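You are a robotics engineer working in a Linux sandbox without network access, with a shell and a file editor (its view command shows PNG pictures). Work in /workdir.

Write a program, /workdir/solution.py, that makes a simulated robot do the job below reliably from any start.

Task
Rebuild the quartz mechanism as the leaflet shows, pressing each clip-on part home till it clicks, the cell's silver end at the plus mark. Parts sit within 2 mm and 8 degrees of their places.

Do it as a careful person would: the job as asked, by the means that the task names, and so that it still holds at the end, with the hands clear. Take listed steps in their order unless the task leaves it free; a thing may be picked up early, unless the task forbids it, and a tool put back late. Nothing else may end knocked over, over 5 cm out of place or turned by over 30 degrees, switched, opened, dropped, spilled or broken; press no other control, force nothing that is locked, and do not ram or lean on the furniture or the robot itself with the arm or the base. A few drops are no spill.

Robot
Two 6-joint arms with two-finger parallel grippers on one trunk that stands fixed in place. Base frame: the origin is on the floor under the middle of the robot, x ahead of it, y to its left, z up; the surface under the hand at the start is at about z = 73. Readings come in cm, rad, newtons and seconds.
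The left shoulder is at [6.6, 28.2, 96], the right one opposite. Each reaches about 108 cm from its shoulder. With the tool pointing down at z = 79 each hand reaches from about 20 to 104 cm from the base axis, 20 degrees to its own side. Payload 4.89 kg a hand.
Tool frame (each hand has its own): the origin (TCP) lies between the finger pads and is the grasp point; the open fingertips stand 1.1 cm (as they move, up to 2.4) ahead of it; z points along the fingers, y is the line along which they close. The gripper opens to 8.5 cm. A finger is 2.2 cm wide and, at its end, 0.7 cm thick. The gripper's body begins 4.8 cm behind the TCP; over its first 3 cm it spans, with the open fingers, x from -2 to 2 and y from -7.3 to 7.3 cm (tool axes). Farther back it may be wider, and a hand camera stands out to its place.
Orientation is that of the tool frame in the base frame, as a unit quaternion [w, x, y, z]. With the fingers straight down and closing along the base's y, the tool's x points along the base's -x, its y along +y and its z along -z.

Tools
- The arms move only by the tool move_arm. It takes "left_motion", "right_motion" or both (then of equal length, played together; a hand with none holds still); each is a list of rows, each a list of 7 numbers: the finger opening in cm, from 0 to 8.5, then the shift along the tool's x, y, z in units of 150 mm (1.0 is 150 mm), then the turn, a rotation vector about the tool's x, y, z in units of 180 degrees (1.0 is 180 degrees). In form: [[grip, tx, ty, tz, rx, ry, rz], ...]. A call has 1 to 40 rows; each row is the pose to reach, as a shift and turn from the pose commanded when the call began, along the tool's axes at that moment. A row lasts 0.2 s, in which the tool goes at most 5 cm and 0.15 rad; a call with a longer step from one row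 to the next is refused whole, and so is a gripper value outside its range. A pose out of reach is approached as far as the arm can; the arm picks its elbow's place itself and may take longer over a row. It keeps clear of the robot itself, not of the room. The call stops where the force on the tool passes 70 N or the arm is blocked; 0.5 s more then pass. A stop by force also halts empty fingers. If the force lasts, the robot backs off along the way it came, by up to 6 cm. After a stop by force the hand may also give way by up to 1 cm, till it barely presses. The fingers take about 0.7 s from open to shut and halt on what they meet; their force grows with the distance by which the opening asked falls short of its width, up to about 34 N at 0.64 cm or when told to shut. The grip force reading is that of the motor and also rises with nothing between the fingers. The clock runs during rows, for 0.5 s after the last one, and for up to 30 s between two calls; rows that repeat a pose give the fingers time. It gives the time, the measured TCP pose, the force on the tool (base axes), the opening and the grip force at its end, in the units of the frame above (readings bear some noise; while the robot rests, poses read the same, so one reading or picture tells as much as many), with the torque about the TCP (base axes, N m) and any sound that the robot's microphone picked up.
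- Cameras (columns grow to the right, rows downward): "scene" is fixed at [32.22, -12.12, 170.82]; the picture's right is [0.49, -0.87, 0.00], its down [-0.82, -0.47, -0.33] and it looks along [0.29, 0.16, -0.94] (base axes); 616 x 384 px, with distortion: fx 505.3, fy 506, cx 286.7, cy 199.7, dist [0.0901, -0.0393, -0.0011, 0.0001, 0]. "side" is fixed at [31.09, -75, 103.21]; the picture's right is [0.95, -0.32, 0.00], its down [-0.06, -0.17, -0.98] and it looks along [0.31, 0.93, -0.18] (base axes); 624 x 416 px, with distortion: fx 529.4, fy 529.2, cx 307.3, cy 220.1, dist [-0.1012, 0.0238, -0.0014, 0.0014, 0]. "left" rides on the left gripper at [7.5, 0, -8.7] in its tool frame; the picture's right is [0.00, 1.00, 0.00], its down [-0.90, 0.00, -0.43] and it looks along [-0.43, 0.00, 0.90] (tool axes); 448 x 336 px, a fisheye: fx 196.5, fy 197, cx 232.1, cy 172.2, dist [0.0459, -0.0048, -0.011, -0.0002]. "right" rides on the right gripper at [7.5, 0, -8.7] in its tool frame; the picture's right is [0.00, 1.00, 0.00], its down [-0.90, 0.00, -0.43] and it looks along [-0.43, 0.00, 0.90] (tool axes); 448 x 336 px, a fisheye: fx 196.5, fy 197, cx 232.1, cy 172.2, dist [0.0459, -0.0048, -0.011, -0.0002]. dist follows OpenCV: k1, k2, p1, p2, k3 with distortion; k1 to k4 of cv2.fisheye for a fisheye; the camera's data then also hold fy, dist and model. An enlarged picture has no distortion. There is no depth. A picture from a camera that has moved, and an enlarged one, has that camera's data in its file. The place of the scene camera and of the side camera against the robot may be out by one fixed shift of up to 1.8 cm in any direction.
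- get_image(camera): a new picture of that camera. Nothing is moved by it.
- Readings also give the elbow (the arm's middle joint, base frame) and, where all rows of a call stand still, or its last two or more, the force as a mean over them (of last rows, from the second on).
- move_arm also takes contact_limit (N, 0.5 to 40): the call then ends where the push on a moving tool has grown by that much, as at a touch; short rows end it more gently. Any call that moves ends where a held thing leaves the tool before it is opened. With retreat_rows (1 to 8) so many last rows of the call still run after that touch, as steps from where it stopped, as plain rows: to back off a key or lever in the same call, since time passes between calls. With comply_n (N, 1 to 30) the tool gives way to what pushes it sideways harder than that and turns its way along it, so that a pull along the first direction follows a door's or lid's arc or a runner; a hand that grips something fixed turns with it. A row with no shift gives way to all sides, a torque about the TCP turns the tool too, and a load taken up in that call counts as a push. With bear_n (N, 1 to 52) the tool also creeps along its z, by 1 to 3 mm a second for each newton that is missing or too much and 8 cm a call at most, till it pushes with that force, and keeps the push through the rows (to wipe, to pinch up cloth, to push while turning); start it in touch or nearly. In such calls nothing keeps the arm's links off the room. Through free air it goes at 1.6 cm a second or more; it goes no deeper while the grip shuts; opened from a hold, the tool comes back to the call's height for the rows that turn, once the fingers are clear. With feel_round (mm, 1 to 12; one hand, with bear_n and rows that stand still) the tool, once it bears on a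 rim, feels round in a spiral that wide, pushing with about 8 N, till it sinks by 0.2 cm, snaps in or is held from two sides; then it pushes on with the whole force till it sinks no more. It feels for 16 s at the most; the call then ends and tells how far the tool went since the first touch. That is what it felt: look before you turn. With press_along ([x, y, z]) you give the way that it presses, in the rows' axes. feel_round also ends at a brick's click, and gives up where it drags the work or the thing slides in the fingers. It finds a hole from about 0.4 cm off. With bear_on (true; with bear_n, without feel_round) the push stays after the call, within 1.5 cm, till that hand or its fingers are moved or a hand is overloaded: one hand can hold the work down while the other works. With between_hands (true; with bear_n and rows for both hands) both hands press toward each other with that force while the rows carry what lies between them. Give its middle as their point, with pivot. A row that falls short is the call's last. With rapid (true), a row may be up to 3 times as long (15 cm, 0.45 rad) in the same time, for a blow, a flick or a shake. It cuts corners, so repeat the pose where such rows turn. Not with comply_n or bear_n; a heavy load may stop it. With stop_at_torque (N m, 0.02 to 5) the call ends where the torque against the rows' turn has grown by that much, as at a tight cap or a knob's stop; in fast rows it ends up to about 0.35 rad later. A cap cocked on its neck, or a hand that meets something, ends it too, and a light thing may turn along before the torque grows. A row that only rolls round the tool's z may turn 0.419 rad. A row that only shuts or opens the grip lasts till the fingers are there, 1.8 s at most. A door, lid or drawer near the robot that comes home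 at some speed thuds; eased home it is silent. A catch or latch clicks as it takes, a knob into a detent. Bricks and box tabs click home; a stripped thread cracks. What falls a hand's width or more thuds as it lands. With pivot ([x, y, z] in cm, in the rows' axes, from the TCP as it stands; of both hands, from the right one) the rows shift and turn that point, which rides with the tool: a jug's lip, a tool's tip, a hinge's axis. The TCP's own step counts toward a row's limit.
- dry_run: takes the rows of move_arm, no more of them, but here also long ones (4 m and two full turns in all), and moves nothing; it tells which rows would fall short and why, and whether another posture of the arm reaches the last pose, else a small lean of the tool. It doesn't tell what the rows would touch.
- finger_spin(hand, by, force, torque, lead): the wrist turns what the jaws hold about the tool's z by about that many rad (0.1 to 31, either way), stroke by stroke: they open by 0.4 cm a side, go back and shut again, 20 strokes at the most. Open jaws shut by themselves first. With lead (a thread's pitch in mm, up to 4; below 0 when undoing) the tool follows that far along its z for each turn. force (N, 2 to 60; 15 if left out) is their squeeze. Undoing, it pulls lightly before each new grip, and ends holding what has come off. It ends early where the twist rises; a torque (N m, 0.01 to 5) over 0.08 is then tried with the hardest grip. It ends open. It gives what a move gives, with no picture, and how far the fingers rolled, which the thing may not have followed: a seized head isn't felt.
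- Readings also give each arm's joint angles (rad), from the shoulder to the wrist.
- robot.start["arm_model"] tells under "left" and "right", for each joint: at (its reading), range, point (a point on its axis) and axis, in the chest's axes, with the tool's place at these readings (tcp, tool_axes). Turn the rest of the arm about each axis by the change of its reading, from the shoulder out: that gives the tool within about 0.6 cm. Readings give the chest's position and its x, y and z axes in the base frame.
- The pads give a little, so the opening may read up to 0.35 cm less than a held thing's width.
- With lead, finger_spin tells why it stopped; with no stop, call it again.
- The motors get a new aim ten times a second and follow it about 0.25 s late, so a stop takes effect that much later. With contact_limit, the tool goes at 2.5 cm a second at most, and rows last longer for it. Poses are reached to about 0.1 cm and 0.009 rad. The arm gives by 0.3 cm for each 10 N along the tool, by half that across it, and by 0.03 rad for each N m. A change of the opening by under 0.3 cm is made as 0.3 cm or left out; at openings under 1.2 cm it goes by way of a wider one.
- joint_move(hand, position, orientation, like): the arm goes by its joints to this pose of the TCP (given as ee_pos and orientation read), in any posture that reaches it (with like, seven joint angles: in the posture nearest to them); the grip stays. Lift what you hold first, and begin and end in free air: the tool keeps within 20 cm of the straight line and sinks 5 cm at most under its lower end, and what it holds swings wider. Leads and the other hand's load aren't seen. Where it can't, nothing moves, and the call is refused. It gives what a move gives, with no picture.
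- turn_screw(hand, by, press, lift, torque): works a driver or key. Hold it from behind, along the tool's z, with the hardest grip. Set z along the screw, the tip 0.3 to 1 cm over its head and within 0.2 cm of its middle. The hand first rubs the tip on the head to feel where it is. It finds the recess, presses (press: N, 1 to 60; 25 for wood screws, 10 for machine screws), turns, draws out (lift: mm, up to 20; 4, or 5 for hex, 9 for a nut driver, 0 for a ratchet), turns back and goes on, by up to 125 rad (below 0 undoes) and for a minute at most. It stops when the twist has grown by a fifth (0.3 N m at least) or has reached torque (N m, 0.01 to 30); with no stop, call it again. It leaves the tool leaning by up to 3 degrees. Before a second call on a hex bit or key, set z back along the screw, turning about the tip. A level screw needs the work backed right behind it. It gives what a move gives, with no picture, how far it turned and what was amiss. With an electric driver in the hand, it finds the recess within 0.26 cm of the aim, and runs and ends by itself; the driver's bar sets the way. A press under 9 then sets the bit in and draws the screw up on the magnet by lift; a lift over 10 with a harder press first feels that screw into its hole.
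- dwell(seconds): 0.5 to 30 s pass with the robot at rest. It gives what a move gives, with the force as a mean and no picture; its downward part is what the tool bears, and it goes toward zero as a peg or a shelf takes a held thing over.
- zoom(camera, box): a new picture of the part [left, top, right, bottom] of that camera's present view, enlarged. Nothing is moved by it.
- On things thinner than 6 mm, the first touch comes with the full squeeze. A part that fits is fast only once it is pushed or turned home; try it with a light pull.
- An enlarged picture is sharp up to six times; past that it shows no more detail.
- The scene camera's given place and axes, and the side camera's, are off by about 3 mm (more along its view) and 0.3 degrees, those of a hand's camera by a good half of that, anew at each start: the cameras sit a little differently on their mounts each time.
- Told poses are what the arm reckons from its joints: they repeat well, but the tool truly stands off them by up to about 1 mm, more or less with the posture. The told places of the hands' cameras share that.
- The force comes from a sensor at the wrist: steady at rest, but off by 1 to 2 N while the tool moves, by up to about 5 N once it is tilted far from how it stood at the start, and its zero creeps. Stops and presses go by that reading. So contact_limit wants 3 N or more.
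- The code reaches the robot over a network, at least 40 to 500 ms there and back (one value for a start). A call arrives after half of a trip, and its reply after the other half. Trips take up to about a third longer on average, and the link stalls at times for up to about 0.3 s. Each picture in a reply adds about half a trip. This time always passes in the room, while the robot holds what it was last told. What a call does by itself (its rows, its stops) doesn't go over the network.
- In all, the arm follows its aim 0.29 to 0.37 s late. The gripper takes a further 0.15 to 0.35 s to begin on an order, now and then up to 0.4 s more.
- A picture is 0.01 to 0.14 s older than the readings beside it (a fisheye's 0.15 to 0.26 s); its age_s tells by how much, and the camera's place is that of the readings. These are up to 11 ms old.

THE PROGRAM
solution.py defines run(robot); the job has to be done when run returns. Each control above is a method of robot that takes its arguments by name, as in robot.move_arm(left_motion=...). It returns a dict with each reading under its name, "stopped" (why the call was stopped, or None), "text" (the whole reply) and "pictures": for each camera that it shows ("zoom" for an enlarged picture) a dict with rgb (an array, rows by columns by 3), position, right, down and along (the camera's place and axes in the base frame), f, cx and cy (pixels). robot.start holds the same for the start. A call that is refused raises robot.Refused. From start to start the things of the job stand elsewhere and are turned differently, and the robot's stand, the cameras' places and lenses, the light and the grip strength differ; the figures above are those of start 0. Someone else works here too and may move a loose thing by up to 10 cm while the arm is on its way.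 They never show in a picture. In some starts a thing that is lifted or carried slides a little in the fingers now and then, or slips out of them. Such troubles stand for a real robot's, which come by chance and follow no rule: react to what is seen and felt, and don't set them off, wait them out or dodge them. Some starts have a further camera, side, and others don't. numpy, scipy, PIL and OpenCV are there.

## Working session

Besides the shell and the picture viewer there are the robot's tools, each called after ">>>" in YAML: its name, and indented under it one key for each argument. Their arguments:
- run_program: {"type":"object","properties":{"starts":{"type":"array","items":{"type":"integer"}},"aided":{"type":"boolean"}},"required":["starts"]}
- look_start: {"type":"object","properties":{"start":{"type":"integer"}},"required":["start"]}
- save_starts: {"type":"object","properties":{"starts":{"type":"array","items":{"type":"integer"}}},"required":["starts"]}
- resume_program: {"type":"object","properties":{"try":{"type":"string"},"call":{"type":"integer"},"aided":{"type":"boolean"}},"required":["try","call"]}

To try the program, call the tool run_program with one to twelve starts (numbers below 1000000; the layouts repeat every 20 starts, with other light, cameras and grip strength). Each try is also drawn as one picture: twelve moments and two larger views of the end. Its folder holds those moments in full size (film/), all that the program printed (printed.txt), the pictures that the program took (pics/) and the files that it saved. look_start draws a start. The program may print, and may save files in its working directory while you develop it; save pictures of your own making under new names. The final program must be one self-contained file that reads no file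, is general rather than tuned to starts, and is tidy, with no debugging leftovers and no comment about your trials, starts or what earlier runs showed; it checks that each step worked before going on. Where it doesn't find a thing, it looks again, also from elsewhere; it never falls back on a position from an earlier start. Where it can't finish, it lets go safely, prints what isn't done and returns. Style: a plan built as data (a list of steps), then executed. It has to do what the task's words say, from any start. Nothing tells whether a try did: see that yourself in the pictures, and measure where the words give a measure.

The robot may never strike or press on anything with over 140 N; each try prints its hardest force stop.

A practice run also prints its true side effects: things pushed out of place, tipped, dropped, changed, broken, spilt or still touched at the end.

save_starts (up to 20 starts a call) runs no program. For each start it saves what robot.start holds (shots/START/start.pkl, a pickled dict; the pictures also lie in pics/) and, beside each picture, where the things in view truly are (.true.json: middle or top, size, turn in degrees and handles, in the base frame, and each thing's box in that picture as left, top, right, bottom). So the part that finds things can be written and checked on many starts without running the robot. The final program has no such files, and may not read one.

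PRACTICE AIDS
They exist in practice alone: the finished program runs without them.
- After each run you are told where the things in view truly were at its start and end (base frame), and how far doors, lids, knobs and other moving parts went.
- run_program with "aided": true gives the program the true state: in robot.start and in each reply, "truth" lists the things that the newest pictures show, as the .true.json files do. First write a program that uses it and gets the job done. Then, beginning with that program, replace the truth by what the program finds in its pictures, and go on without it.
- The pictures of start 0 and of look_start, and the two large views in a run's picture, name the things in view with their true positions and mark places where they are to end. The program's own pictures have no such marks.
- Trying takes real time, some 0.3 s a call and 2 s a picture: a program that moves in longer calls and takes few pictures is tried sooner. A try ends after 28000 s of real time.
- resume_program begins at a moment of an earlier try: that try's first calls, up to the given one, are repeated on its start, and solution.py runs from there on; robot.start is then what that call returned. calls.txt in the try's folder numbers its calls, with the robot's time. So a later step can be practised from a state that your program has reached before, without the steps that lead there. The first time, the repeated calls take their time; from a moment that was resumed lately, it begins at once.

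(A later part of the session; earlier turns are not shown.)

>>> run_program:
  starts: [11,12,17,23,25,26,28,35]
  aided: true

```text
start 11: the program ran to its end; ended at 662 s after 399 calls; force stops 0; side effects: none; picture: runs/032_start11/film.png
truly, at the start (base frame, cm): stator plate middle [58.4, -20.4, 75.0], turned -84.0 degrees; copper coil middle [50.8, -11.0, 75.5], turned -84.0 degrees; rotor middle [51.1, 37.9, 73.9], turned 31.0 degrees; white gear middle [62.4, 7.4, 73.8], turned 96.0 degrees; yellow gear middle [38.1, 11.7, 73.7], turned 144.0 degrees; blue gear middle [44.1, 32.0, 75.5], turned -65.0 degrees; red gear middle [48.7, 22.0, 75.4], turned -65.0 degrees; green gear middle [41.3, 24.7, 75.4], turned -65.0 degrees; circuit card middle [51.2, -16.2, 74.9], turned -84.0 degrees; bridge plate middle [57.0, -12.8, 75.0], turned -84.0 degrees; gold contact middle [52.1, -21.8, 74.9], turned -84.0 degrees; silver contact middle [52.5, -26.1, 74.9], turned -84.0 degrees; smoky cover middle [64.2, 29.8, 74.1], turned -106.0 degrees; setting wheel middle [42.9, -0.9, 73.6], turned 70.0 degrees; hanger plate middle [58.6, -25.5, 75.0], turned -84.0 degrees; red cell middle [34.8, -19.0, 73.7], turned -19.0 degrees
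truly, at the end (base frame, cm): stator plate middle [52.6, 5.9, 74.6], turned -90.0 degrees; copper coil middle [52.5, 6.6, 75.2], turned -90.0 degrees; rotor middle [51.5, 5.4, 75.4], turned 63.0 degrees; white gear middle [52.7, 4.4, 75.6], turned 75.0 degrees; yellow gear middle [51.7, 3.0, 75.7], turned -164.0 degrees; blue gear middle [52.8, 1.7, 75.8], turned -34.0 degrees; red gear middle [51.5, 0.4, 75.9], turned -31.0 degrees; green gear middle [53.7, -0.2, 75.9], turned -131.0 degrees; circuit card middle [54.5, 3.4, 75.5], turned -90.0 degrees; bridge plate middle [52.0, 2.1, 76.6], turned -90.0 degrees; gold contact middle [57.4, 0.1, 75.4], turned -90.0 degrees; silver contact middle [57.4, 5.4, 75.4], turned -90.0 degrees; smoky cover middle [52.2, 2.7, 76.0], turned -90.0 degrees; setting wheel middle [53.7, -0.2, 77.7], turned 39.0 degrees; hanger plate middle [60.4, 2.7, 74.6], turned -90.0 degrees; red cell middle [57.4, 2.7, 75.8], turned -90.0 degrees
The mechanism is rebuilt.
sim time 661.8 cpu 42

start 12: the program ran to its end; ended at 753 s after 396 calls; force stops 0; side effects: none; picture: runs/032_start12/film.png
truly, at the start (base frame, cm): stator plate middle [68.0, -21.5, 75.0], turned -83.0 degrees; copper coil middle [60.4, -12.2, 75.5], turned -83.0 degrees; rotor middle [59.9, 38.3, 73.9], turned 68.0 degrees; white gear middle [46.0, 13.7, 73.8], turned 24.0 degrees; yellow gear middle [55.3, 35.5, 73.7], turned -117.0 degrees; blue gear middle [62.0, 24.9, 75.5], turned -97.0 degrees; red gear middle [60.8, 13.9, 75.4], turned -97.0 degrees; green gear middle [55.8, 20.1, 75.4], turned -97.0 degrees; circuit card middle [60.8, -17.4, 74.9], turned -83.0 degrees; bridge plate middle [66.6, -13.9, 75.0], turned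 -83.0 degrees; gold contact middle [61.7, -23.0, 74.9], turned -83.0 degrees; silver contact middle [62.2, -27.2, 74.9], turned -83.0 degrees; smoky cover middle [45.1, -14.2, 74.1], turned 64.0 degrees; setting wheel middle [79.8, -21.3, 73.6], turned 111.0 degrees; hanger plate middle [68.2, -26.6, 75.0], turned -83.0 degrees; red cell middle [53.8, -11.2, 74.7], turned -119.0 degrees
truly, at the end (base frame, cm): stator plate middle [62.5, 5.9, 74.6], turned -89.0 degrees; copper coil middle [62.5, 6.6, 75.2], turned -90.0 degrees; rotor middle [61.5, 5.5, 75.4], turned 109.0 degrees; white gear middle [62.7, 4.5, 75.6], turned -60.0 degrees; yellow gear middle [61.7, 3.1, 75.7], turned -85.0 degrees; blue gear middle [62.8, 1.8, 75.8], turned -56.0 degrees; red gear middle [61.5, 0.5, 75.9], turned -59.0 degrees; green gear middle [63.7, -0.1, 75.9], turned -155.0 degrees; circuit card middle [64.5, 3.5, 75.5], turned -90.0 degrees; bridge plate middle [62.0, 2.2, 76.6], turned -90.0 degrees; gold contact middle [67.4, 0.1, 75.4], turned -90.0 degrees; silver contact middle [67.4, 5.4, 75.4], turned -90.0 degrees; smoky cover middle [62.2, 2.8, 76.0], turned -90.0 degrees; setting wheel middle [63.7, -0.1, 77.7], turned 101.0 degrees; hanger plate middle [70.4, 2.8, 74.6], turned -90.0 degrees; red cell middle [67.4, 2.8, 75.8], turned -90.0 degrees
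The mechanism is rebuilt.
sim time 753.3 cpu 40

start 17: the program ran to its end; ended at 678 s after 433 calls; force stops 0; side effects: none; picture: runs/032_start17/film.png
truly, at the start (base frame, cm): stator plate middle [56.0, -30.6, 75.0], turned -90.0 degrees; copper coil middle [49.6, -20.4, 75.5], turned -90.0 degrees; rotor middle [32.8, -3.9, 73.9], turned -74.0 degrees; white gear middle [61.3, 14.0, 73.8], turned 153.0 degrees; yellow gear middle [38.9, 21.5, 73.7], turned 131.0 degrees; blue gear middle [46.6, 14.6, 75.5], turned -90.0 degrees; red gear middle [46.6, 3.6, 75.4], turned -90.0 degrees; green gear middle [41.0, 9.1, 75.4], turned -90.0 degrees; circuit card middle [49.4, -25.6, 74.9], turned -90.0 degrees; bridge plate middle [55.6, -22.8, 75.0], turned -90.0 degrees; gold contact middle [49.6, -31.3, 74.9], turned -90.0 degrees; silver contact middle [49.6, -35.5, 74.9], turned -90.0 degrees; smoky cover middle [38.2, -8.7, 74.1], turned -120.0 degrees; setting wheel middle [61.2, -20.2, 73.6], turned -121.0 degrees; hanger plate middle [55.7, -35.6, 75.0], turned -90.0 degrees; red cell middle [36.0, -26.9, 73.7], turned 28.0 degrees
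truly, at the end (base frame, cm): stator plate middle [52.5, -4.1, 74.6], turned -89.0 degrees; copper coil middle [52.5, -3.3, 75.2], turned -90.0 degrees; rotor middle [51.5, -4.5, 75.4], turned -73.0 degrees; white gear middle [52.7, -5.6, 75.6], turned 120.0 degrees; yellow gear middle [51.7, -7.0, 75.7], turned -176.0 degrees; blue gear middle [52.7, -8.3, 75.8], turned -38.0 degrees; red gear middle [51.4, -9.5, 75.9], turned -94.0 degrees; green gear middle [53.7, -10.2, 75.9], turned 160.0 degrees; circuit card middle [54.5, -6.6, 75.5], turned -90.0 degrees; bridge plate middle [52.0, -7.9, 76.6], turned -90.0 degrees; gold contact middle [57.4, -9.9, 75.4], turned -90.0 degrees; silver contact middle [57.4, -4.6, 75.4], turned -90.0 degrees; smoky cover middle [52.2, -7.3, 76.0], turned -90.0 degrees; setting wheel middle [53.7, -10.2, 77.7], turned -131.0 degrees; hanger plate middle [60.4, -7.3, 74.6], turned -90.0 degrees; red cell middle [57.4, -7.3, 75.8], turned -90.0 degrees
examine (white gear): stopped in row 8 (left hand): the held thing left the tool; the commanded pose is now the measured one
The mechanism is rebuilt.
sim time 677.5 cpu 50

start 23: the program ran to its end; ended at 165 s after 88 calls; force stops 0; side effects: none; picture: runs/032_start23/film.png
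truly, at the start (base frame, cm): stator plate middle [71.8, -19.5, 75.0], turned -101.0 degrees; copper coil middle [67.4, -8.3, 75.5], turned -101.0 degrees; rotor middle [53.1, 20.8, 73.9], turned 33.0 degrees; white gear middle [74.7, 2.7, 73.8], turned -53.0 degrees; yellow gear middle [68.2, 26.7, 73.7], turned 118.0 degrees; blue gear middle [62.4, 28.8, 75.5], turned -90.0 degrees; red gear middle [62.4, 17.8, 75.4], turned -90.0 degrees; green gear middle [56.8, 23.3, 75.4], turned -90.0 degrees; circuit card middle [66.2, -13.4, 74.9], turned -101.0 degrees; bridge plate middle [72.8, -11.8, 75.0], turned -101.0 degrees; gold contact middle [65.4, -19.0, 74.9], turned -101.0 degrees; silver contact middle [64.6, -23.2, 74.9], turned -101.0 degrees; smoky cover middle [47.7, -10.4, 74.1], turned 177.0 degrees; setting wheel middle [44.5, 9.7, 73.6], turned -17.0 degrees; hanger plate middle [70.6, -24.4, 75.0], turned -101.0 degrees; red cell middle [61.9, -27.5, 74.3], turned 91.0 degrees
truly, at the end (base frame, cm): stator plate middle [62.6, 5.9, 74.6], turned -89.0 degrees; copper coil middle [67.4, -8.3, 75.5], turned -101.0 degrees; rotor middle [53.1, 20.8, 73.9], turned 33.0 degrees; white gear middle [74.7, 2.7, 73.8], turned -53.0 degrees; yellow gear middle [68.2, 26.7, 73.7], turned 118.0 degrees; blue gear middle [62.4, 28.8, 75.5], turned -90.0 degrees; red gear middle [62.4, 17.8, 75.4], turned -90.0 degrees; green gear middle [56.8, 23.3, 75.4], turned -90.0 degrees; circuit card middle [66.2, -13.4, 74.9], turned -101.0 degrees; bridge plate middle [72.8, -11.8, 75.0], turned -101.0 degrees; gold contact middle [65.4, -19.0, 74.9], turned -101.0 degrees; silver contact middle [64.6, -23.2, 74.9], turned -101.0 degrees; smoky cover middle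 [47.7, -10.4, 74.1], turned 177.0 degrees; setting wheel middle [44.5, 9.7, 73.6], turned -17.0 degrees; hanger plate middle [70.6, -24.4, 75.0], turned -101.0 degrees; red cell middle [61.9, -27.5, 74.3], turned 91.0 degrees
take (rotor): the fingers met something over the rotor
take (rotor): the fingers met something over the rotor
take (rotor): the fingers met something over the rotor
take (rotor): the fingers met something over the rotor
take (rotor): the fingers met something over the rotor
Not fitted: rotor, copper coil, circuit card, white gear, yellow gear, blue gear, green gear, red gear, bridge plate, silver contact, gold contact, smoky cover, hanger plate, setting wheel, red cell
sim time 164.6 cpu 21

start 25: the program ran to its end; ended at 747 s after 410 calls; force stops 0; side effects: none; picture: runs/032_start25/film.png
truly, at the start (base frame, cm): stator plate middle [77.6, -17.0, 75.0], turned -93.0 degrees; copper coil middle [71.7, -6.5, 75.5], turned -93.0 degrees; rotor middle [78.2, 23.6, 73.9], turned 102.0 degrees; white gear middle [67.1, -1.0, 73.8], turned -62.0 degrees; yellow gear middle [72.3, 34.1, 74.7], turned 178.0 degrees; blue gear middle [68.9, 38.7, 75.5], turned -76.0 degrees; red gear middle [71.6, 28.0, 75.4], turned -76.0 degrees; green gear middle [64.8, 32.0, 75.4], turned -76.0 degrees; circuit card middle [71.2, -11.7, 74.9], turned -93.0 degrees; bridge plate middle [77.5, -9.2, 75.0], turned -93.0 degrees; gold contact middle [71.1, -17.4, 74.9], turned -93.0 degrees; silver contact middle [70.9, -21.6, 74.9], turned -93.0 degrees; smoky cover middle [58.6, 12.7, 74.1], turned 137.0 degrees; setting wheel middle [59.0, 3.8, 73.6], turned 108.0 degrees; hanger plate middle [77.0, -22.0, 75.0], turned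 -93.0 degrees; red cell middle [64.0, -14.7, 74.7], turned 11.0 degrees
truly, at the end (base frame, cm): stator plate middle [72.5, 10.9, 74.6], turned -90.0 degrees; copper coil middle [72.5, 11.7, 75.2], turned -90.0 degrees; rotor middle [71.5, 10.4, 75.4], turned 155.0 degrees; white gear middle [72.7, 9.4, 75.6], turned -68.0 degrees; yellow gear middle [71.7, 8.0, 75.7], turned -150.0 degrees; blue gear middle [72.7, 6.7, 75.8], turned -55.0 degrees; red gear middle [71.5, 5.4, 75.9], turned -44.0 degrees; green gear middle [73.6, 4.8, 75.9], turned -147.0 degrees; circuit card middle [74.5, 8.4, 75.5], turned -90.0 degrees; bridge plate middle [72.0, 7.1, 76.6], turned -91.0 degrees; gold contact middle [77.4, 5.1, 75.4], turned -90.0 degrees; silver contact middle [77.4, 10.4, 75.4], turned -90.0 degrees; smoky cover middle [72.2, 7.7, 76.0], turned -90.0 degrees; setting wheel middle [73.7, 4.8, 77.7], turned 128.0 degrees; hanger plate middle [80.4, 7.7, 74.6], turned -90.0 degrees; red cell middle [77.4, 7.7, 75.8], turned -90.0 degrees
The mechanism is rebuilt.
sim time 747.2 cpu 40

start 26: the program ran to its end; ended at 768 s after 400 calls; force stops 0; side effects: none; picture: runs/032_start26/film.png
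truly, at the start (base frame, cm): stator plate middle [65.2, -17.7, 75.0], turned -87.0 degrees; copper coil middle [58.2, -8.0, 75.5], turned -87.0 degrees; rotor middle [73.6, 0.9, 73.9], turned 68.0 degrees; white gear middle [59.3, 40.5, 73.8], turned 121.0 degrees; yellow gear middle [70.5, 18.5, 73.7], turned -74.0 degrees; blue gear middle [71.2, 38.0, 75.5], turned -91.0 degrees; red gear middle [71.1, 27.0, 75.4], turned -91.0 degrees; green gear middle [65.6, 32.6, 75.4], turned -91.0 degrees; circuit card middle [58.3, -13.2, 74.9], turned -87.0 degrees; bridge plate middle [64.3, -10.0, 75.0], turned -87.0 degrees; gold contact middle [58.8, -18.8, 74.9], turned -87.0 degrees; silver contact middle [59.1, -23.0, 74.9], turned -87.0 degrees; smoky cover middle [52.0, 20.7, 74.1], turned 157.0 degrees; setting wheel middle [75.0, -17.0, 73.6], turned -88.0 degrees; hanger plate middle [65.2, -22.8, 75.0], turned -87.0 degrees; red cell middle [46.6, -5.8, 73.7], turned 124.0 degrees
truly, at the end (base frame, cm): stator plate middle [62.5, 10.9, 74.6], turned -90.0 degrees; copper coil middle [62.5, 11.6, 75.2], turned -90.0 degrees; rotor middle [61.5, 10.5, 75.4], turned 93.0 degrees; white gear middle [62.7, 9.5, 75.6], turned 75.0 degrees; yellow gear middle [61.7, 8.0, 75.7], turned -28.0 degrees; blue gear middle [62.8, 6.8, 75.8], turned -73.0 degrees; red gear middle [61.5, 5.5, 75.9], turned -60.0 degrees; green gear middle [63.7, 4.9, 75.9], turned -160.0 degrees; circuit card middle [64.5, 8.5, 75.5], turned -90.0 degrees; bridge plate middle [62.0, 7.2, 76.6], turned -90.0 degrees; gold contact middle [67.4, 5.1, 75.4], turned -90.0 degrees; silver contact middle [67.4, 10.4, 75.4], turned -90.0 degrees; smoky cover middle [62.2, 7.8, 76.0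], turned -90.0 degrees; setting wheel middle [63.7, 4.9, 77.7], turned -99.0 degrees; hanger plate middle [70.4, 7.8, 74.6], turned -90.0 degrees; red cell middle [67.4, 7.8, 75.8], turned -90.0 degrees
The mechanism is rebuilt.
sim time 768.3 cpu 42

start 28: the program ran to its end; ended at 671 s after 414 calls; force stops 0; side effects: none; picture: runs/032_start28/film.png
truly, at the start (base frame, cm): stator plate middle [67.3, -17.0, 75.0], turned -85.0 degrees; copper coil middle [59.9, -7.5, 75.5], turned -85.0 degrees; rotor middle [54.4, 1.4, 73.9], turned 51.0 degrees; white gear middle [50.9, 33.9, 73.8], turned 176.0 degrees; yellow gear middle [43.5, 4.3, 73.7], turned -105.0 degrees; blue gear middle [68.3, 30.9, 75.5], turned -102.0 degrees; red gear middle [66.0, 20.1, 75.4], turned -102.0 degrees; green gear middle [61.7, 26.7, 75.4], turned -102.0 degrees; circuit card middle [60.2, -12.7, 74.9], turned -85.0 degrees; bridge plate middle [66.1, -9.4, 75.0], turned -85.0 degrees; gold contact middle [61.0, -18.3, 74.9], turned -85.0 degrees; silver contact middle [61.4, -22.6, 74.9], turned -85.0 degrees; smoky cover middle [45.3, -21.5, 74.1], turned 66.0 degrees; setting wheel middle [74.7, -3.9, 73.6], turned 23.0 degrees; hanger plate middle [67.4, -22.1, 75.0], turned -85.0 degrees; red cell middle [55.0, -16.9, 74.7], turned 76.0 degrees
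truly, at the end (base frame, cm): stator plate middle [62.7, 10.8, 74.8], turned -88.0 degrees; copper coil middle [62.6, 11.6, 75.4], turned -88.0 degrees; rotor middle [61.6, 10.4, 75.6], turned 107.0 degrees; white gear middle [62.9, 9.4, 75.9], turned 122.0 degrees; yellow gear middle [61.9, 7.9, 76.0], turned -30.0 degrees; blue gear middle [63.0, 6.7, 76.2], turned -73.0 degrees; red gear middle [61.7, 5.4, 76.3], turned -44.0 degrees; green gear middle [63.9, 4.8, 76.4], turned -178.0 degrees; circuit card middle [64.7, 8.4, 75.9], turned -88.0 degrees; bridge plate middle [62.1, 7.1, 76.9], turned -88.0 degrees; gold contact middle [67.6, 5.1, 76.1], turned -89.0 degrees; silver contact middle [67.5, 10.5, 75.8], turned -89.0 degrees; smoky cover middle [45.3, -21.5, 74.1], turned 66.0 degrees; setting wheel middle [74.7, -3.9, 73.6], turned 23.0 degrees; hanger plate middle [67.4, -22.1, 75.0], turned -85.0 degrees; red cell middle [55.2, -16.9, 74.7], turned 76.0 degrees
examine (red gear): stopped in row 13 (left hand): the held thing left the tool; the commanded pose is now the measured one
press_held (gold contact): the gold contact did not click
line_up (gold contact): the housing is not to be seen
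line_up (gold contact): the housing is not to be seen
line_up (smoky cover): the way down is blocked for the smoky cover
line_up (smoky cover): the way down is blocked for the smoky cover
line_up (smoky cover): the way down is blocked for the smoky cover
line_up (smoky cover): the way down is blocked for the smoky cover
line_up (smoky cover): the way down is blocked for the smoky cover
Not fitted: smoky cover, hanger plate, setting wheel, red cell
sim time 670.6 cpu 52

start 35: the program ran to its end; ended at 276 s after 148 calls; force stops 2, the hardest at 70 N; side effects: none; picture: runs/032_start35/film.png
truly, at the start (base frame, cm): stator plate middle [60.1, -20.8, 75.0], turned -88.0 degrees; copper coil middle [53.3, -10.9, 75.5], turned -88.0 degrees; rotor middle [41.8, -1.7, 73.9], turned 161.0 degrees; white gear middle [36.3, 4.7, 75.7], turned -86.0 degrees; yellow gear middle [37.2, 28.8, 73.7], turned 81.0 degrees; blue gear middle [58.5, 28.0, 75.5], turned -116.0 degrees; red gear middle [53.7, 18.1, 75.4], turned -116.0 degrees; green gear middle [51.1, 25.5, 75.4], turned -116.0 degrees; circuit card middle [53.3, -16.1, 74.9], turned -88.0 degrees; bridge plate middle [59.4, -13.1, 75.0], turned -88.0 degrees; gold contact middle [53.7, -21.7, 74.9], turned -88.0 degrees; silver contact middle [53.8, -26.0, 74.9], turned -88.0 degrees; smoky cover middle [39.6, 9.1, 74.1], turned 97.0 degrees; setting wheel middle [51.3, -31.9, 73.6], turned 78.0 degrees; hanger plate middle [59.9, -25.9, 75.0], turned -88.0 degrees; red cell middle [49.0, -23.8, 74.7], turned 59.0 degrees
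truly, at the end (base frame, cm): stator plate middle [52.6, 5.9, 74.6], turned -90.0 degrees; copper coil middle [52.6, 6.6, 75.2], turned -90.0 degrees; rotor middle [51.6, 5.5, 75.4], turned 158.0 degrees; white gear middle [35.6, 4.5, 73.8], turned -107.0 degrees; yellow gear middle [37.2, 28.8, 73.7], turned 81.0 degrees; blue gear middle [58.5, 28.0, 75.5], turned -116.0 degrees; red gear middle [53.7, 18.1, 75.4], turned -116.0 degrees; green gear middle [51.1, 25.5, 75.4], turned -116.0 degrees; circuit card middle [54.6, 3.5, 75.5], turned -90.0 degrees; bridge plate middle [59.4, -13.1, 75.0], turned -88.0 degrees; gold contact middle [53.7, -21.7, 74.9], turned -88.0 degrees; silver contact middle [53.8, -26.0, 74.9], turned -88.0 degrees; smoky cover middle [41.3, 7.9, 74.1], turned 85.0 degrees; setting wheel middle [51.3, -31.9, 73.6], turned 78.0 degrees; hanger plate middle [59.9, -25.9, 75.0], turned -88.0 degrees; red cell middle [48.9, -23.7, 74.7], turned 59.0 degrees
line_up (white gear): the right arm fell short
recover (white gear): the right arm fell short
line_up (white gear): the right arm fell short
recover (white gear): the right arm fell short
line_up (white gear): stopped in row 11 (right hand): the force on the tool passed its limit at 70 N (the readings are from after the stop); the commanded pose is now the measured one
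line_up (white gear): the right arm fell short
recover (white gear): the right arm fell short
line_up (white gear): stopped in row 11 (right hand): the force on the tool passed its limit at 70 N (the readings are from after the stop); the commanded pose is now the measured one
Not fitted: white gear, yellow gear, blue gear, green gear, red gear, bridge plate, silver contact, gold contact, smoky cover, hanger plate, setting wheel, red cell
sim time 275.7 cpu 28
```

```bash
cd /workdir && ls && wc -l src/*.py
```

```text
base.py
brief.py
build.py
crop.py
dev
housing.pkl
housing2.pkl
lib.py
m1.py
m10.py
m11.py
m12.py
m13.py
m14.py
m15.py
m16.py
m17.py
m18.py
m19.py
m2.py
m20.py
m21.py
m22.py
m23.py
m24.py
m25.py
m3.py
m30.py
m31.py
m32.py
m33.py
m34.py
m35.py
m36.py
m4.py
m5.py
m6.py
m7.py
m8.py
m9.py
meas.py
off.py
pics
runs
shots
show.py
sm.py
solution.py
src
start0
t1.py
t2.py
t3.py
tri.py
util.py
v
  197 src/a_geometry.py
  165 src/b_models.py
  136 src/c_fitting.py
  157 src/d_hand.py
   60 src/e_parts.py
  159 src/f_finding.py
  198 src/g_seeing.py
  304 src/h_work.py
   14 src/head.py
   43 src/i_plan.py
 1433 total
```

```bash
cd /workdir && cat src/h_work.py
```

```text
# ---------------------------------------------------------------- the work

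TRAVEL, LOOKOUT = 83.4, 109.0
FEELING = [(0, 0)] * 2 + [far * np.array(way) for far in (0.08, 0.16) for way in ((1, 0), (-1, 0), (0, 1), (0, -1))]


class Workshop:
    """The steps of the job. Each raises Trouble if it did not work."""

    def __init__(self, robot):
        self.hands = [Hand(robot, side) for side in ("right", "left")]
        self.scene, self.hand = Scene(), None
        self.held = self.source = self.home = self.backing = None

    # ---- getting about

    def travel(self, hand, goal, **options):
        """To a pose from above, keeping low and going round the leaflet."""
        start, end = above(hand.aim, TRAVEL), above(goal, TRAVEL)
        leaflet, back = self.scene.leaflet(), -self.scene.where["leaflet"][:3, 1]
        if clearance(leaflet, goal, 0, options.get("grip", hand.gap)) < 0.3:
            raise Trouble("there is no room beside the leaflet")
        needed = min(2.5, *(clearance(leaflet, T, 0, 8.5) - 0.2 for T in (start, end)))
        detours = [[twist(far * back) @ T for T in ends]
                   for far in (6, 12, 20) for ends in ([start], [end], [start, end])]
        for detour in ([], *detours, [above(start, LOOKOUT), above(end, LOOKOUT)]):
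            route = [start, *detour, end]
            if all(clearance(leaflet, T, 0, 8.5) > needed
                   for a, b in zip(route, route[1:]) for T in hand.line(a, b, 2.0)):
                break
        hand.go(*route, goal, step=2.0 if hand.grip == 0 else 4.5, **options)

    def park(self, hand):
        self.travel(hand, pose(42, 42 * hand.sign, 103, np.pi))

    def choose_hand(self, name):
        """Takes the arm that has to stretch least, and gets the other one out of its way."""
        places = [self.scene.where[name][:2, 3], self.scene.where["housing"][:2, 3]]

        def stretch(hand):
            across = max(-hand.sign * places[0][1] - 20, 0)
            return max(norm(place - hand.pivot) for place in places) + 20 * across - 4 * (hand is self.hand)

        chosen = min(self.hands, key=stretch)
        if self.hand not in (None, chosen):
            self.park(self.hand)
        self.hand = chosen
        return chosen

    def clear_hands(self, _=None):
        if self.hand:
            self.park(self.hand)
        self.hand = None

    # ---- looking round

    def check_cameras(self, _):
        for hand in self.hands:
            for x in (49.5, 45, 54, 41):
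                hand.go(above(hand.aim, LOOKOUT), pose(x, 4 + 20 * hand.sign, LOOKOUT, np.pi), grip=2.0, rest=3)
                if hand.calibrate():
                    break

    def survey(self, wanted=None):
        """Looks over the whole bench, and again from elsewhere if something is missing."""
        self.clear_hands()
        for ahead, aside in ((0, 0), (-4, 7), (3, -5)):
            views = []
            for hand in self.hands:
                y = 4 + hand.sign * (20 + aside)
                for x in (49.5 + ahead, 75 + ahead):
                    hand.go(above(hand.aim, LOOKOUT), pose(x, y, LOOKOUT, np.pi), grip=8.5, rest=4)
                    views += [hand.look((x + dx, y + dy, TABLE), 13.5) for dx in (-12.5, 8.5) for dy in (-11.5, 11.5)]
                hand.go(pose(42, 42 * hand.sign, LOOKOUT, np.pi))
            missing = [name for name in self.scene.read_plan(TablePlan(views)) if name == wanted or name not in PARTS]
            if not missing:
                return
        raise Trouble("not found: " + ", ".join(missing))

    def locate_housing(self, _):
        hand, housing = self.choose_hand("housing"), self.scene.where["housing"]
        self.travel(hand, housing @ hand_at(tips(0, 0, 7.5, -90), 8.5), grip=8.5, rest=3)
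        self.scene.measure_housing([hand.look(housing[:3, 3], 8)])

    # ---- taking a part

    def grasp_of(self, name):
        """The hand's pose for taking a part, the opening to come with, and the part's pose in the hand."""
        part, T, hand = PARTS[name], self.scene.where[name], self.hand
        if part.teeth is not None:
            grips = [pose(yaw=turn - yaw_of(T)) @ part.grip for turn in np.radians(np.arange(0, 360, 10))]
        elif name in ("red cell", "smoky cover"):
            grips = [part.grip, part.grip @ pose(yaw=np.pi)]
        else:
            grips = [part.grip]
        T = T if name == "red cell" else pose(*T[:3, 3], yaw_of(T))
        near, leaflet = self.scene.obstacles(name, self.scene.board_of.get(name)), self.scene.leaflet()
        near = near[norm(near[:, :2] - T[:2, 3], axis=1) < 12]

        def merit(choice):
            grasp, opening, _ = choice
            room = min(clearance(near, grasp, part.width, opening), clearance(leaflet, grasp, 0, 3) - 1, 0.6)
            wrist = abs(hand.twist_of(grasp))
            return room + 0.4 * (opening - part.width) - 0.1 * wrist - 5 * (wrist > 2.85)

        return max(((T @ hand_at(grip, part.width), min(part.width + more, 8.5), inv(hand_at(grip, part.width)))
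                    for grip in grips for more in (1.0, 0.6)), key=merit)

    def sight(self, name):
        """Goes over a part and measures it; surveys the bench again if it is gone."""
        for _ in range(3):
            if name in self.scene.where:
                hand = self.choose_hand(name)
                for higher in (0, 1.5):
                    grasp = self.grasp_of(name)[0]
                    hover = above(pose(z=2.5) @ grasp, TABLE + 7.6)
                    self.travel(hand, pose(z=higher) @ hover, grip=8.5 if PARTS[name].width > 2 else 3.0, rest=3)
                    if self.scene.measure(name, hand.look(self.scene.middle(name), radius_of(name) + 1.5 + higher)):
                        return hand
                self.scene.doubt(name)
            self.survey(name)
        raise Trouble(f"the {name} is not to be found")

    def take(self, name):
        if self.held is not None:
            return
        part, hand = PARTS[name], self.sight(name)
        grasp, opening, held = self.grasp_of(name)
        if abs(wrap(yaw_of(grasp) - yaw_of(hand.aim))) > 0.25:
            self.travel(hand, above(grasp, TABLE + 7.6))
        hand.go(above(grasp, hand.aim[2, 3]), grip=opening)
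        ready = pose(z=1.3) @ grasp
        if hand.aim[2, 3] - ready[2, 3] > 1.6 and hand.lower(ready):
            raise Trouble(f"the way down to the {name} is blocked")
        hand.settle(ready, 0.1)
        if hand.lower(grasp) and hand.at[2, 3] > grasp[2, 3] + 0.2:
            raise Trouble(f"the fingers met something over the {name}")
        if abs(hand.at[2, 3] - grasp[2, 3]) > 0.08:
            hand.send([pose(z=np.clip(grasp[2, 3] - hand.at[2, 3], -0.2, 0.2)) @ hand.aim] * 2)
        hand.fingers(0)
        if not hand.holds(part.width):
            raise Trouble(f"the fingers missed the {name}")
        self.source, hand.clicked = grasp @ held, False
        self.held = twist(carry(inv(hand.at), grasp[:3, 3]) * (1, 0, 1)) @ held @ part.hang
        hand.rise(2.5)
        self.check_hold(name)
        self.scene.board_of.pop(name, None)
        del self.scene.where[name]

    def check_hold(self, name):
        if not self.hand.holds(PARTS[name].width):
            raise Trouble(f"the {name} is not in the fingers")

    def look_in_hand(self, name):
        self.check_hold(name)
        hand = self.hand
        view = hand.look(carry(hand.at @ self.held, (0, 0, 0.4)), radius_of(name) + 1.5)
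        return view, self.scene.measure_held(name, hand, self.held, view)

    def over_bare_wood(self, name):
        """A pose near the housing in which the camera sees nothing else behind the held part."""
        hand, housing = self.hand, self.scene.where["housing"]
        T = above(self.seated_hand(name, housing), TRAVEL)
        eye, middle = (T @ hand.mount)[:3, 3], carry(T @ self.held, (0, 0, 0.6))
        leaflet, enough = self.scene.leaflet(), 1.2 * radius_of(name) + 1.6
        clutter = np.vstack([self.scene.obstacles(name), leaflet[leaflet[:, 2] < middle[2]]])
        shrink = (middle[2] - eye[2]) / (clutter[:, 2:] - eye[2])

        def merit(shift):
            room = norm(eye + (clutter - shift - eye) * shrink - middle, axis=1).min()
            return min(room, enough) - 0.04 * norm(shift) - 0.03 * norm(T[:3, 3] + shift - hand.at[:3, 3])

        shifts = [housing[:3, :3] @ shift for shift in product(range(-16, 17), range(-13, 5), [0])]
        for spot in (twist(shift) @ T for shift in sorted(shifts, key=merit, reverse=True)):
            within_reach = norm(spot[:2, 3] - hand.pivot) < 84 and hand.sign * spot[1, 3] > -20
            if within_reach and clearance(leaflet, spot, 0, 8.5) > 2.5:
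                return spot
        return T

    def examine(self, name):
        """Measures how the part sits in the fingers."""
        self.travel(self.hand, self.over_bare_wood(name), rest=3)
        _, found = self.look_in_hand(name)
        if found.support < SEEN - 0.1:
            raise Trouble(f"the {name} is not to be seen in the fingers")
        self.held = found.pose

    # ---- fitting it

    def seated_hand(self, name, housing):
        """The hand's pose when the part that it holds is home."""
        part, held = PARTS[name], self.held
        if part.teeth is not None:
            held = held @ pose(yaw=-yaw_of(held) - yaw_of(part.grip))
        return housing @ part.seat @ inv(held)

    def line_up(self, name):
        """Brings the part just over its seat. If it seems to have slid on the way, it is examined anew."""
        part, hand, scene = PARTS[name], self.hand, self.scene
        hover = max(part.entry + 0.5, {"stator plate": 2.6, "rotor": 2.6, "smoky cover": 3.2}.get(name, 0))
        for again in (True, False):
            self.travel(hand, pose(z=hover) @ self.seated_hand(name, scene.where["housing"]), rest=3)
            view, found = self.look_in_hand(name)
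            if not again or norm((found.pose - self.held)[:3, 3]) < 0.1:
                break
            self.examine(name)
        views = [hand.look(scene.where["housing"][:3, 3], 7.5), view]
        self.home = self.seated_hand(name, scene.measure_housing(views, [(SHAPES[name], hand.at @ self.held)]))
        ready = pose(z=part.entry + 0.25) @ self.home
        if hover > part.entry + 0.8:
            hand.go(above(self.home, hand.aim[2, 3]))
            if hand.lower(ready):
                raise Trouble(f"the way down is blocked for the {name}")
        hand.settle(ready, 0.07)

    def insert(self, name):
        """Sets the part on its pins or into its slot, feeling round the place that the camera gives."""
        part, hand, home = PARTS[name], self.hand, self.home
        deepest = max(part.entry - 0.45, part.drop - 0.08)
        heights = [*part.entry + np.array([0.25, 0.25, 0.05, -0.1]), part.entry / 2 + deepest / 2, deepest, deepest]
        for x, y in FEELING:
            hand.send([twist(home[:3, :3] @ (x, y, 0) + (0, 0, height)) @ home for height in heights])
            self.check_hold(name)
            if hand.clicked or hand.at[2, 3] - home[2, 3] < max(part.entry - 0.17, part.drop + 0.13):
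                break
            hand.send([pose(z=part.entry + 0.25 - deepest) @ hand.aim])
        else:
            raise Trouble(f"the {name} does not go in")
        end = twist((*(0.012 * hand.force[:2]), part.drop - deepest)) @ hand.aim
        if end[2, 3] < hand.aim[2, 3] - 0.3:
            hand.lower(end, 8.0)
        else:
            hand.send([end] * 2)

    def back_up(self, name):
        """The other hand holds the housing down by its cover."""
        other = next(hand for hand in self.hands if hand is not self.hand)
        touch = self.scene.where["housing"] @ hand_at(tips(-3 * other.sign, -3, 2.5, -90, roll=35 * other.sign), 0)
        other.go(pose(z=3.4) @ touch @ pose(z=15), grip=0)
        self.backing = other
        other.go(pose(z=1.4) @ touch, step=2.5, rest=1)
        if not other.lower(pose(z=-0.3) @ touch):
            raise Trouble("the other hand does not feel the cover")
        other.send([pose(z=-0.25) @ other.aim] * 3)

    def stand_back(self, _=None):
        if self.backing:
            other, self.backing = self.backing, None
            other.go(pose(z=1.5) @ other.aim, pose(z=1.5) @ other.aim @ pose(z=15))
            self.park(other)

    def press_held(self, name):
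        """A thin part is kept in the fingers till it has clicked."""
        self.hand.press(18 if name in SLOTS else 24)
        if name in SLOTS and not self.hand.clicked:
            raise Trouble(f"the {name} did not click")

    def release(self, name):
        self.hand.let_go()
        self.held, self.scene.where[name] = None, self.scene.seat(name)
        self.hand.rise(3.0)

    def press_home(self, name):
        """If it has not clicked yet, shut fingers press on its middle."""
        hand = self.hand
        if not hand.clicked:
            touch = self.scene.seat(name) @ hand_at(PARTS[name].push, 0)
            hand.go(above(hand.aim, touch[2, 3] + 3), pose(z=3) @ touch, grip=0)
            hand.settle(pose(z=1) @ touch)
            hand.lower(pose(z=-0.3) @ touch)
            hand.press(44)
            hand.rise(3.0)
        if not hand.clicked:
            raise Trouble(f"the {name} did not click")

    def inspect(self, name):
        hand, seat = self.hand, self.scene.seat(name)
        hand.go(hand.aim, grip=8.5, rest=4)
        seen = self.scene.is_seated(name, hand.look(carry(seat, (0, 0, 0.4)), radius_of(name) + 1.5))
        if not (seen or hand.clicked):
            raise Trouble(f"the {name} is not in its seat")
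        self.scene.placed.append(name)

    # ---- after trouble

    def recover(self, name):
        """Lifts the hands clear; a part that is not properly held is let go."""
        self.stand_back()
        hand = self.hand
        if hand:
            if not (self.held is not None and hand.holds(PARTS[name].width)):
                self.held = None
                if hand.grip == 0:
                    hand.let_go()
            hand.rise(max(TRAVEL - hand.aim[2, 3], 1.0), rest=1)

    def put_back(self, name):
        """Sets what is still held down where it came from."""
        if self.held is not None:
            self.travel(self.hand, pose(z=2.5) @ self.source @ inv(self.held))
            self.hand.lower(self.source @ inv(self.held))
            self.hand.let_go()
            self.held = None
            self.hand.rise(3.0)
```

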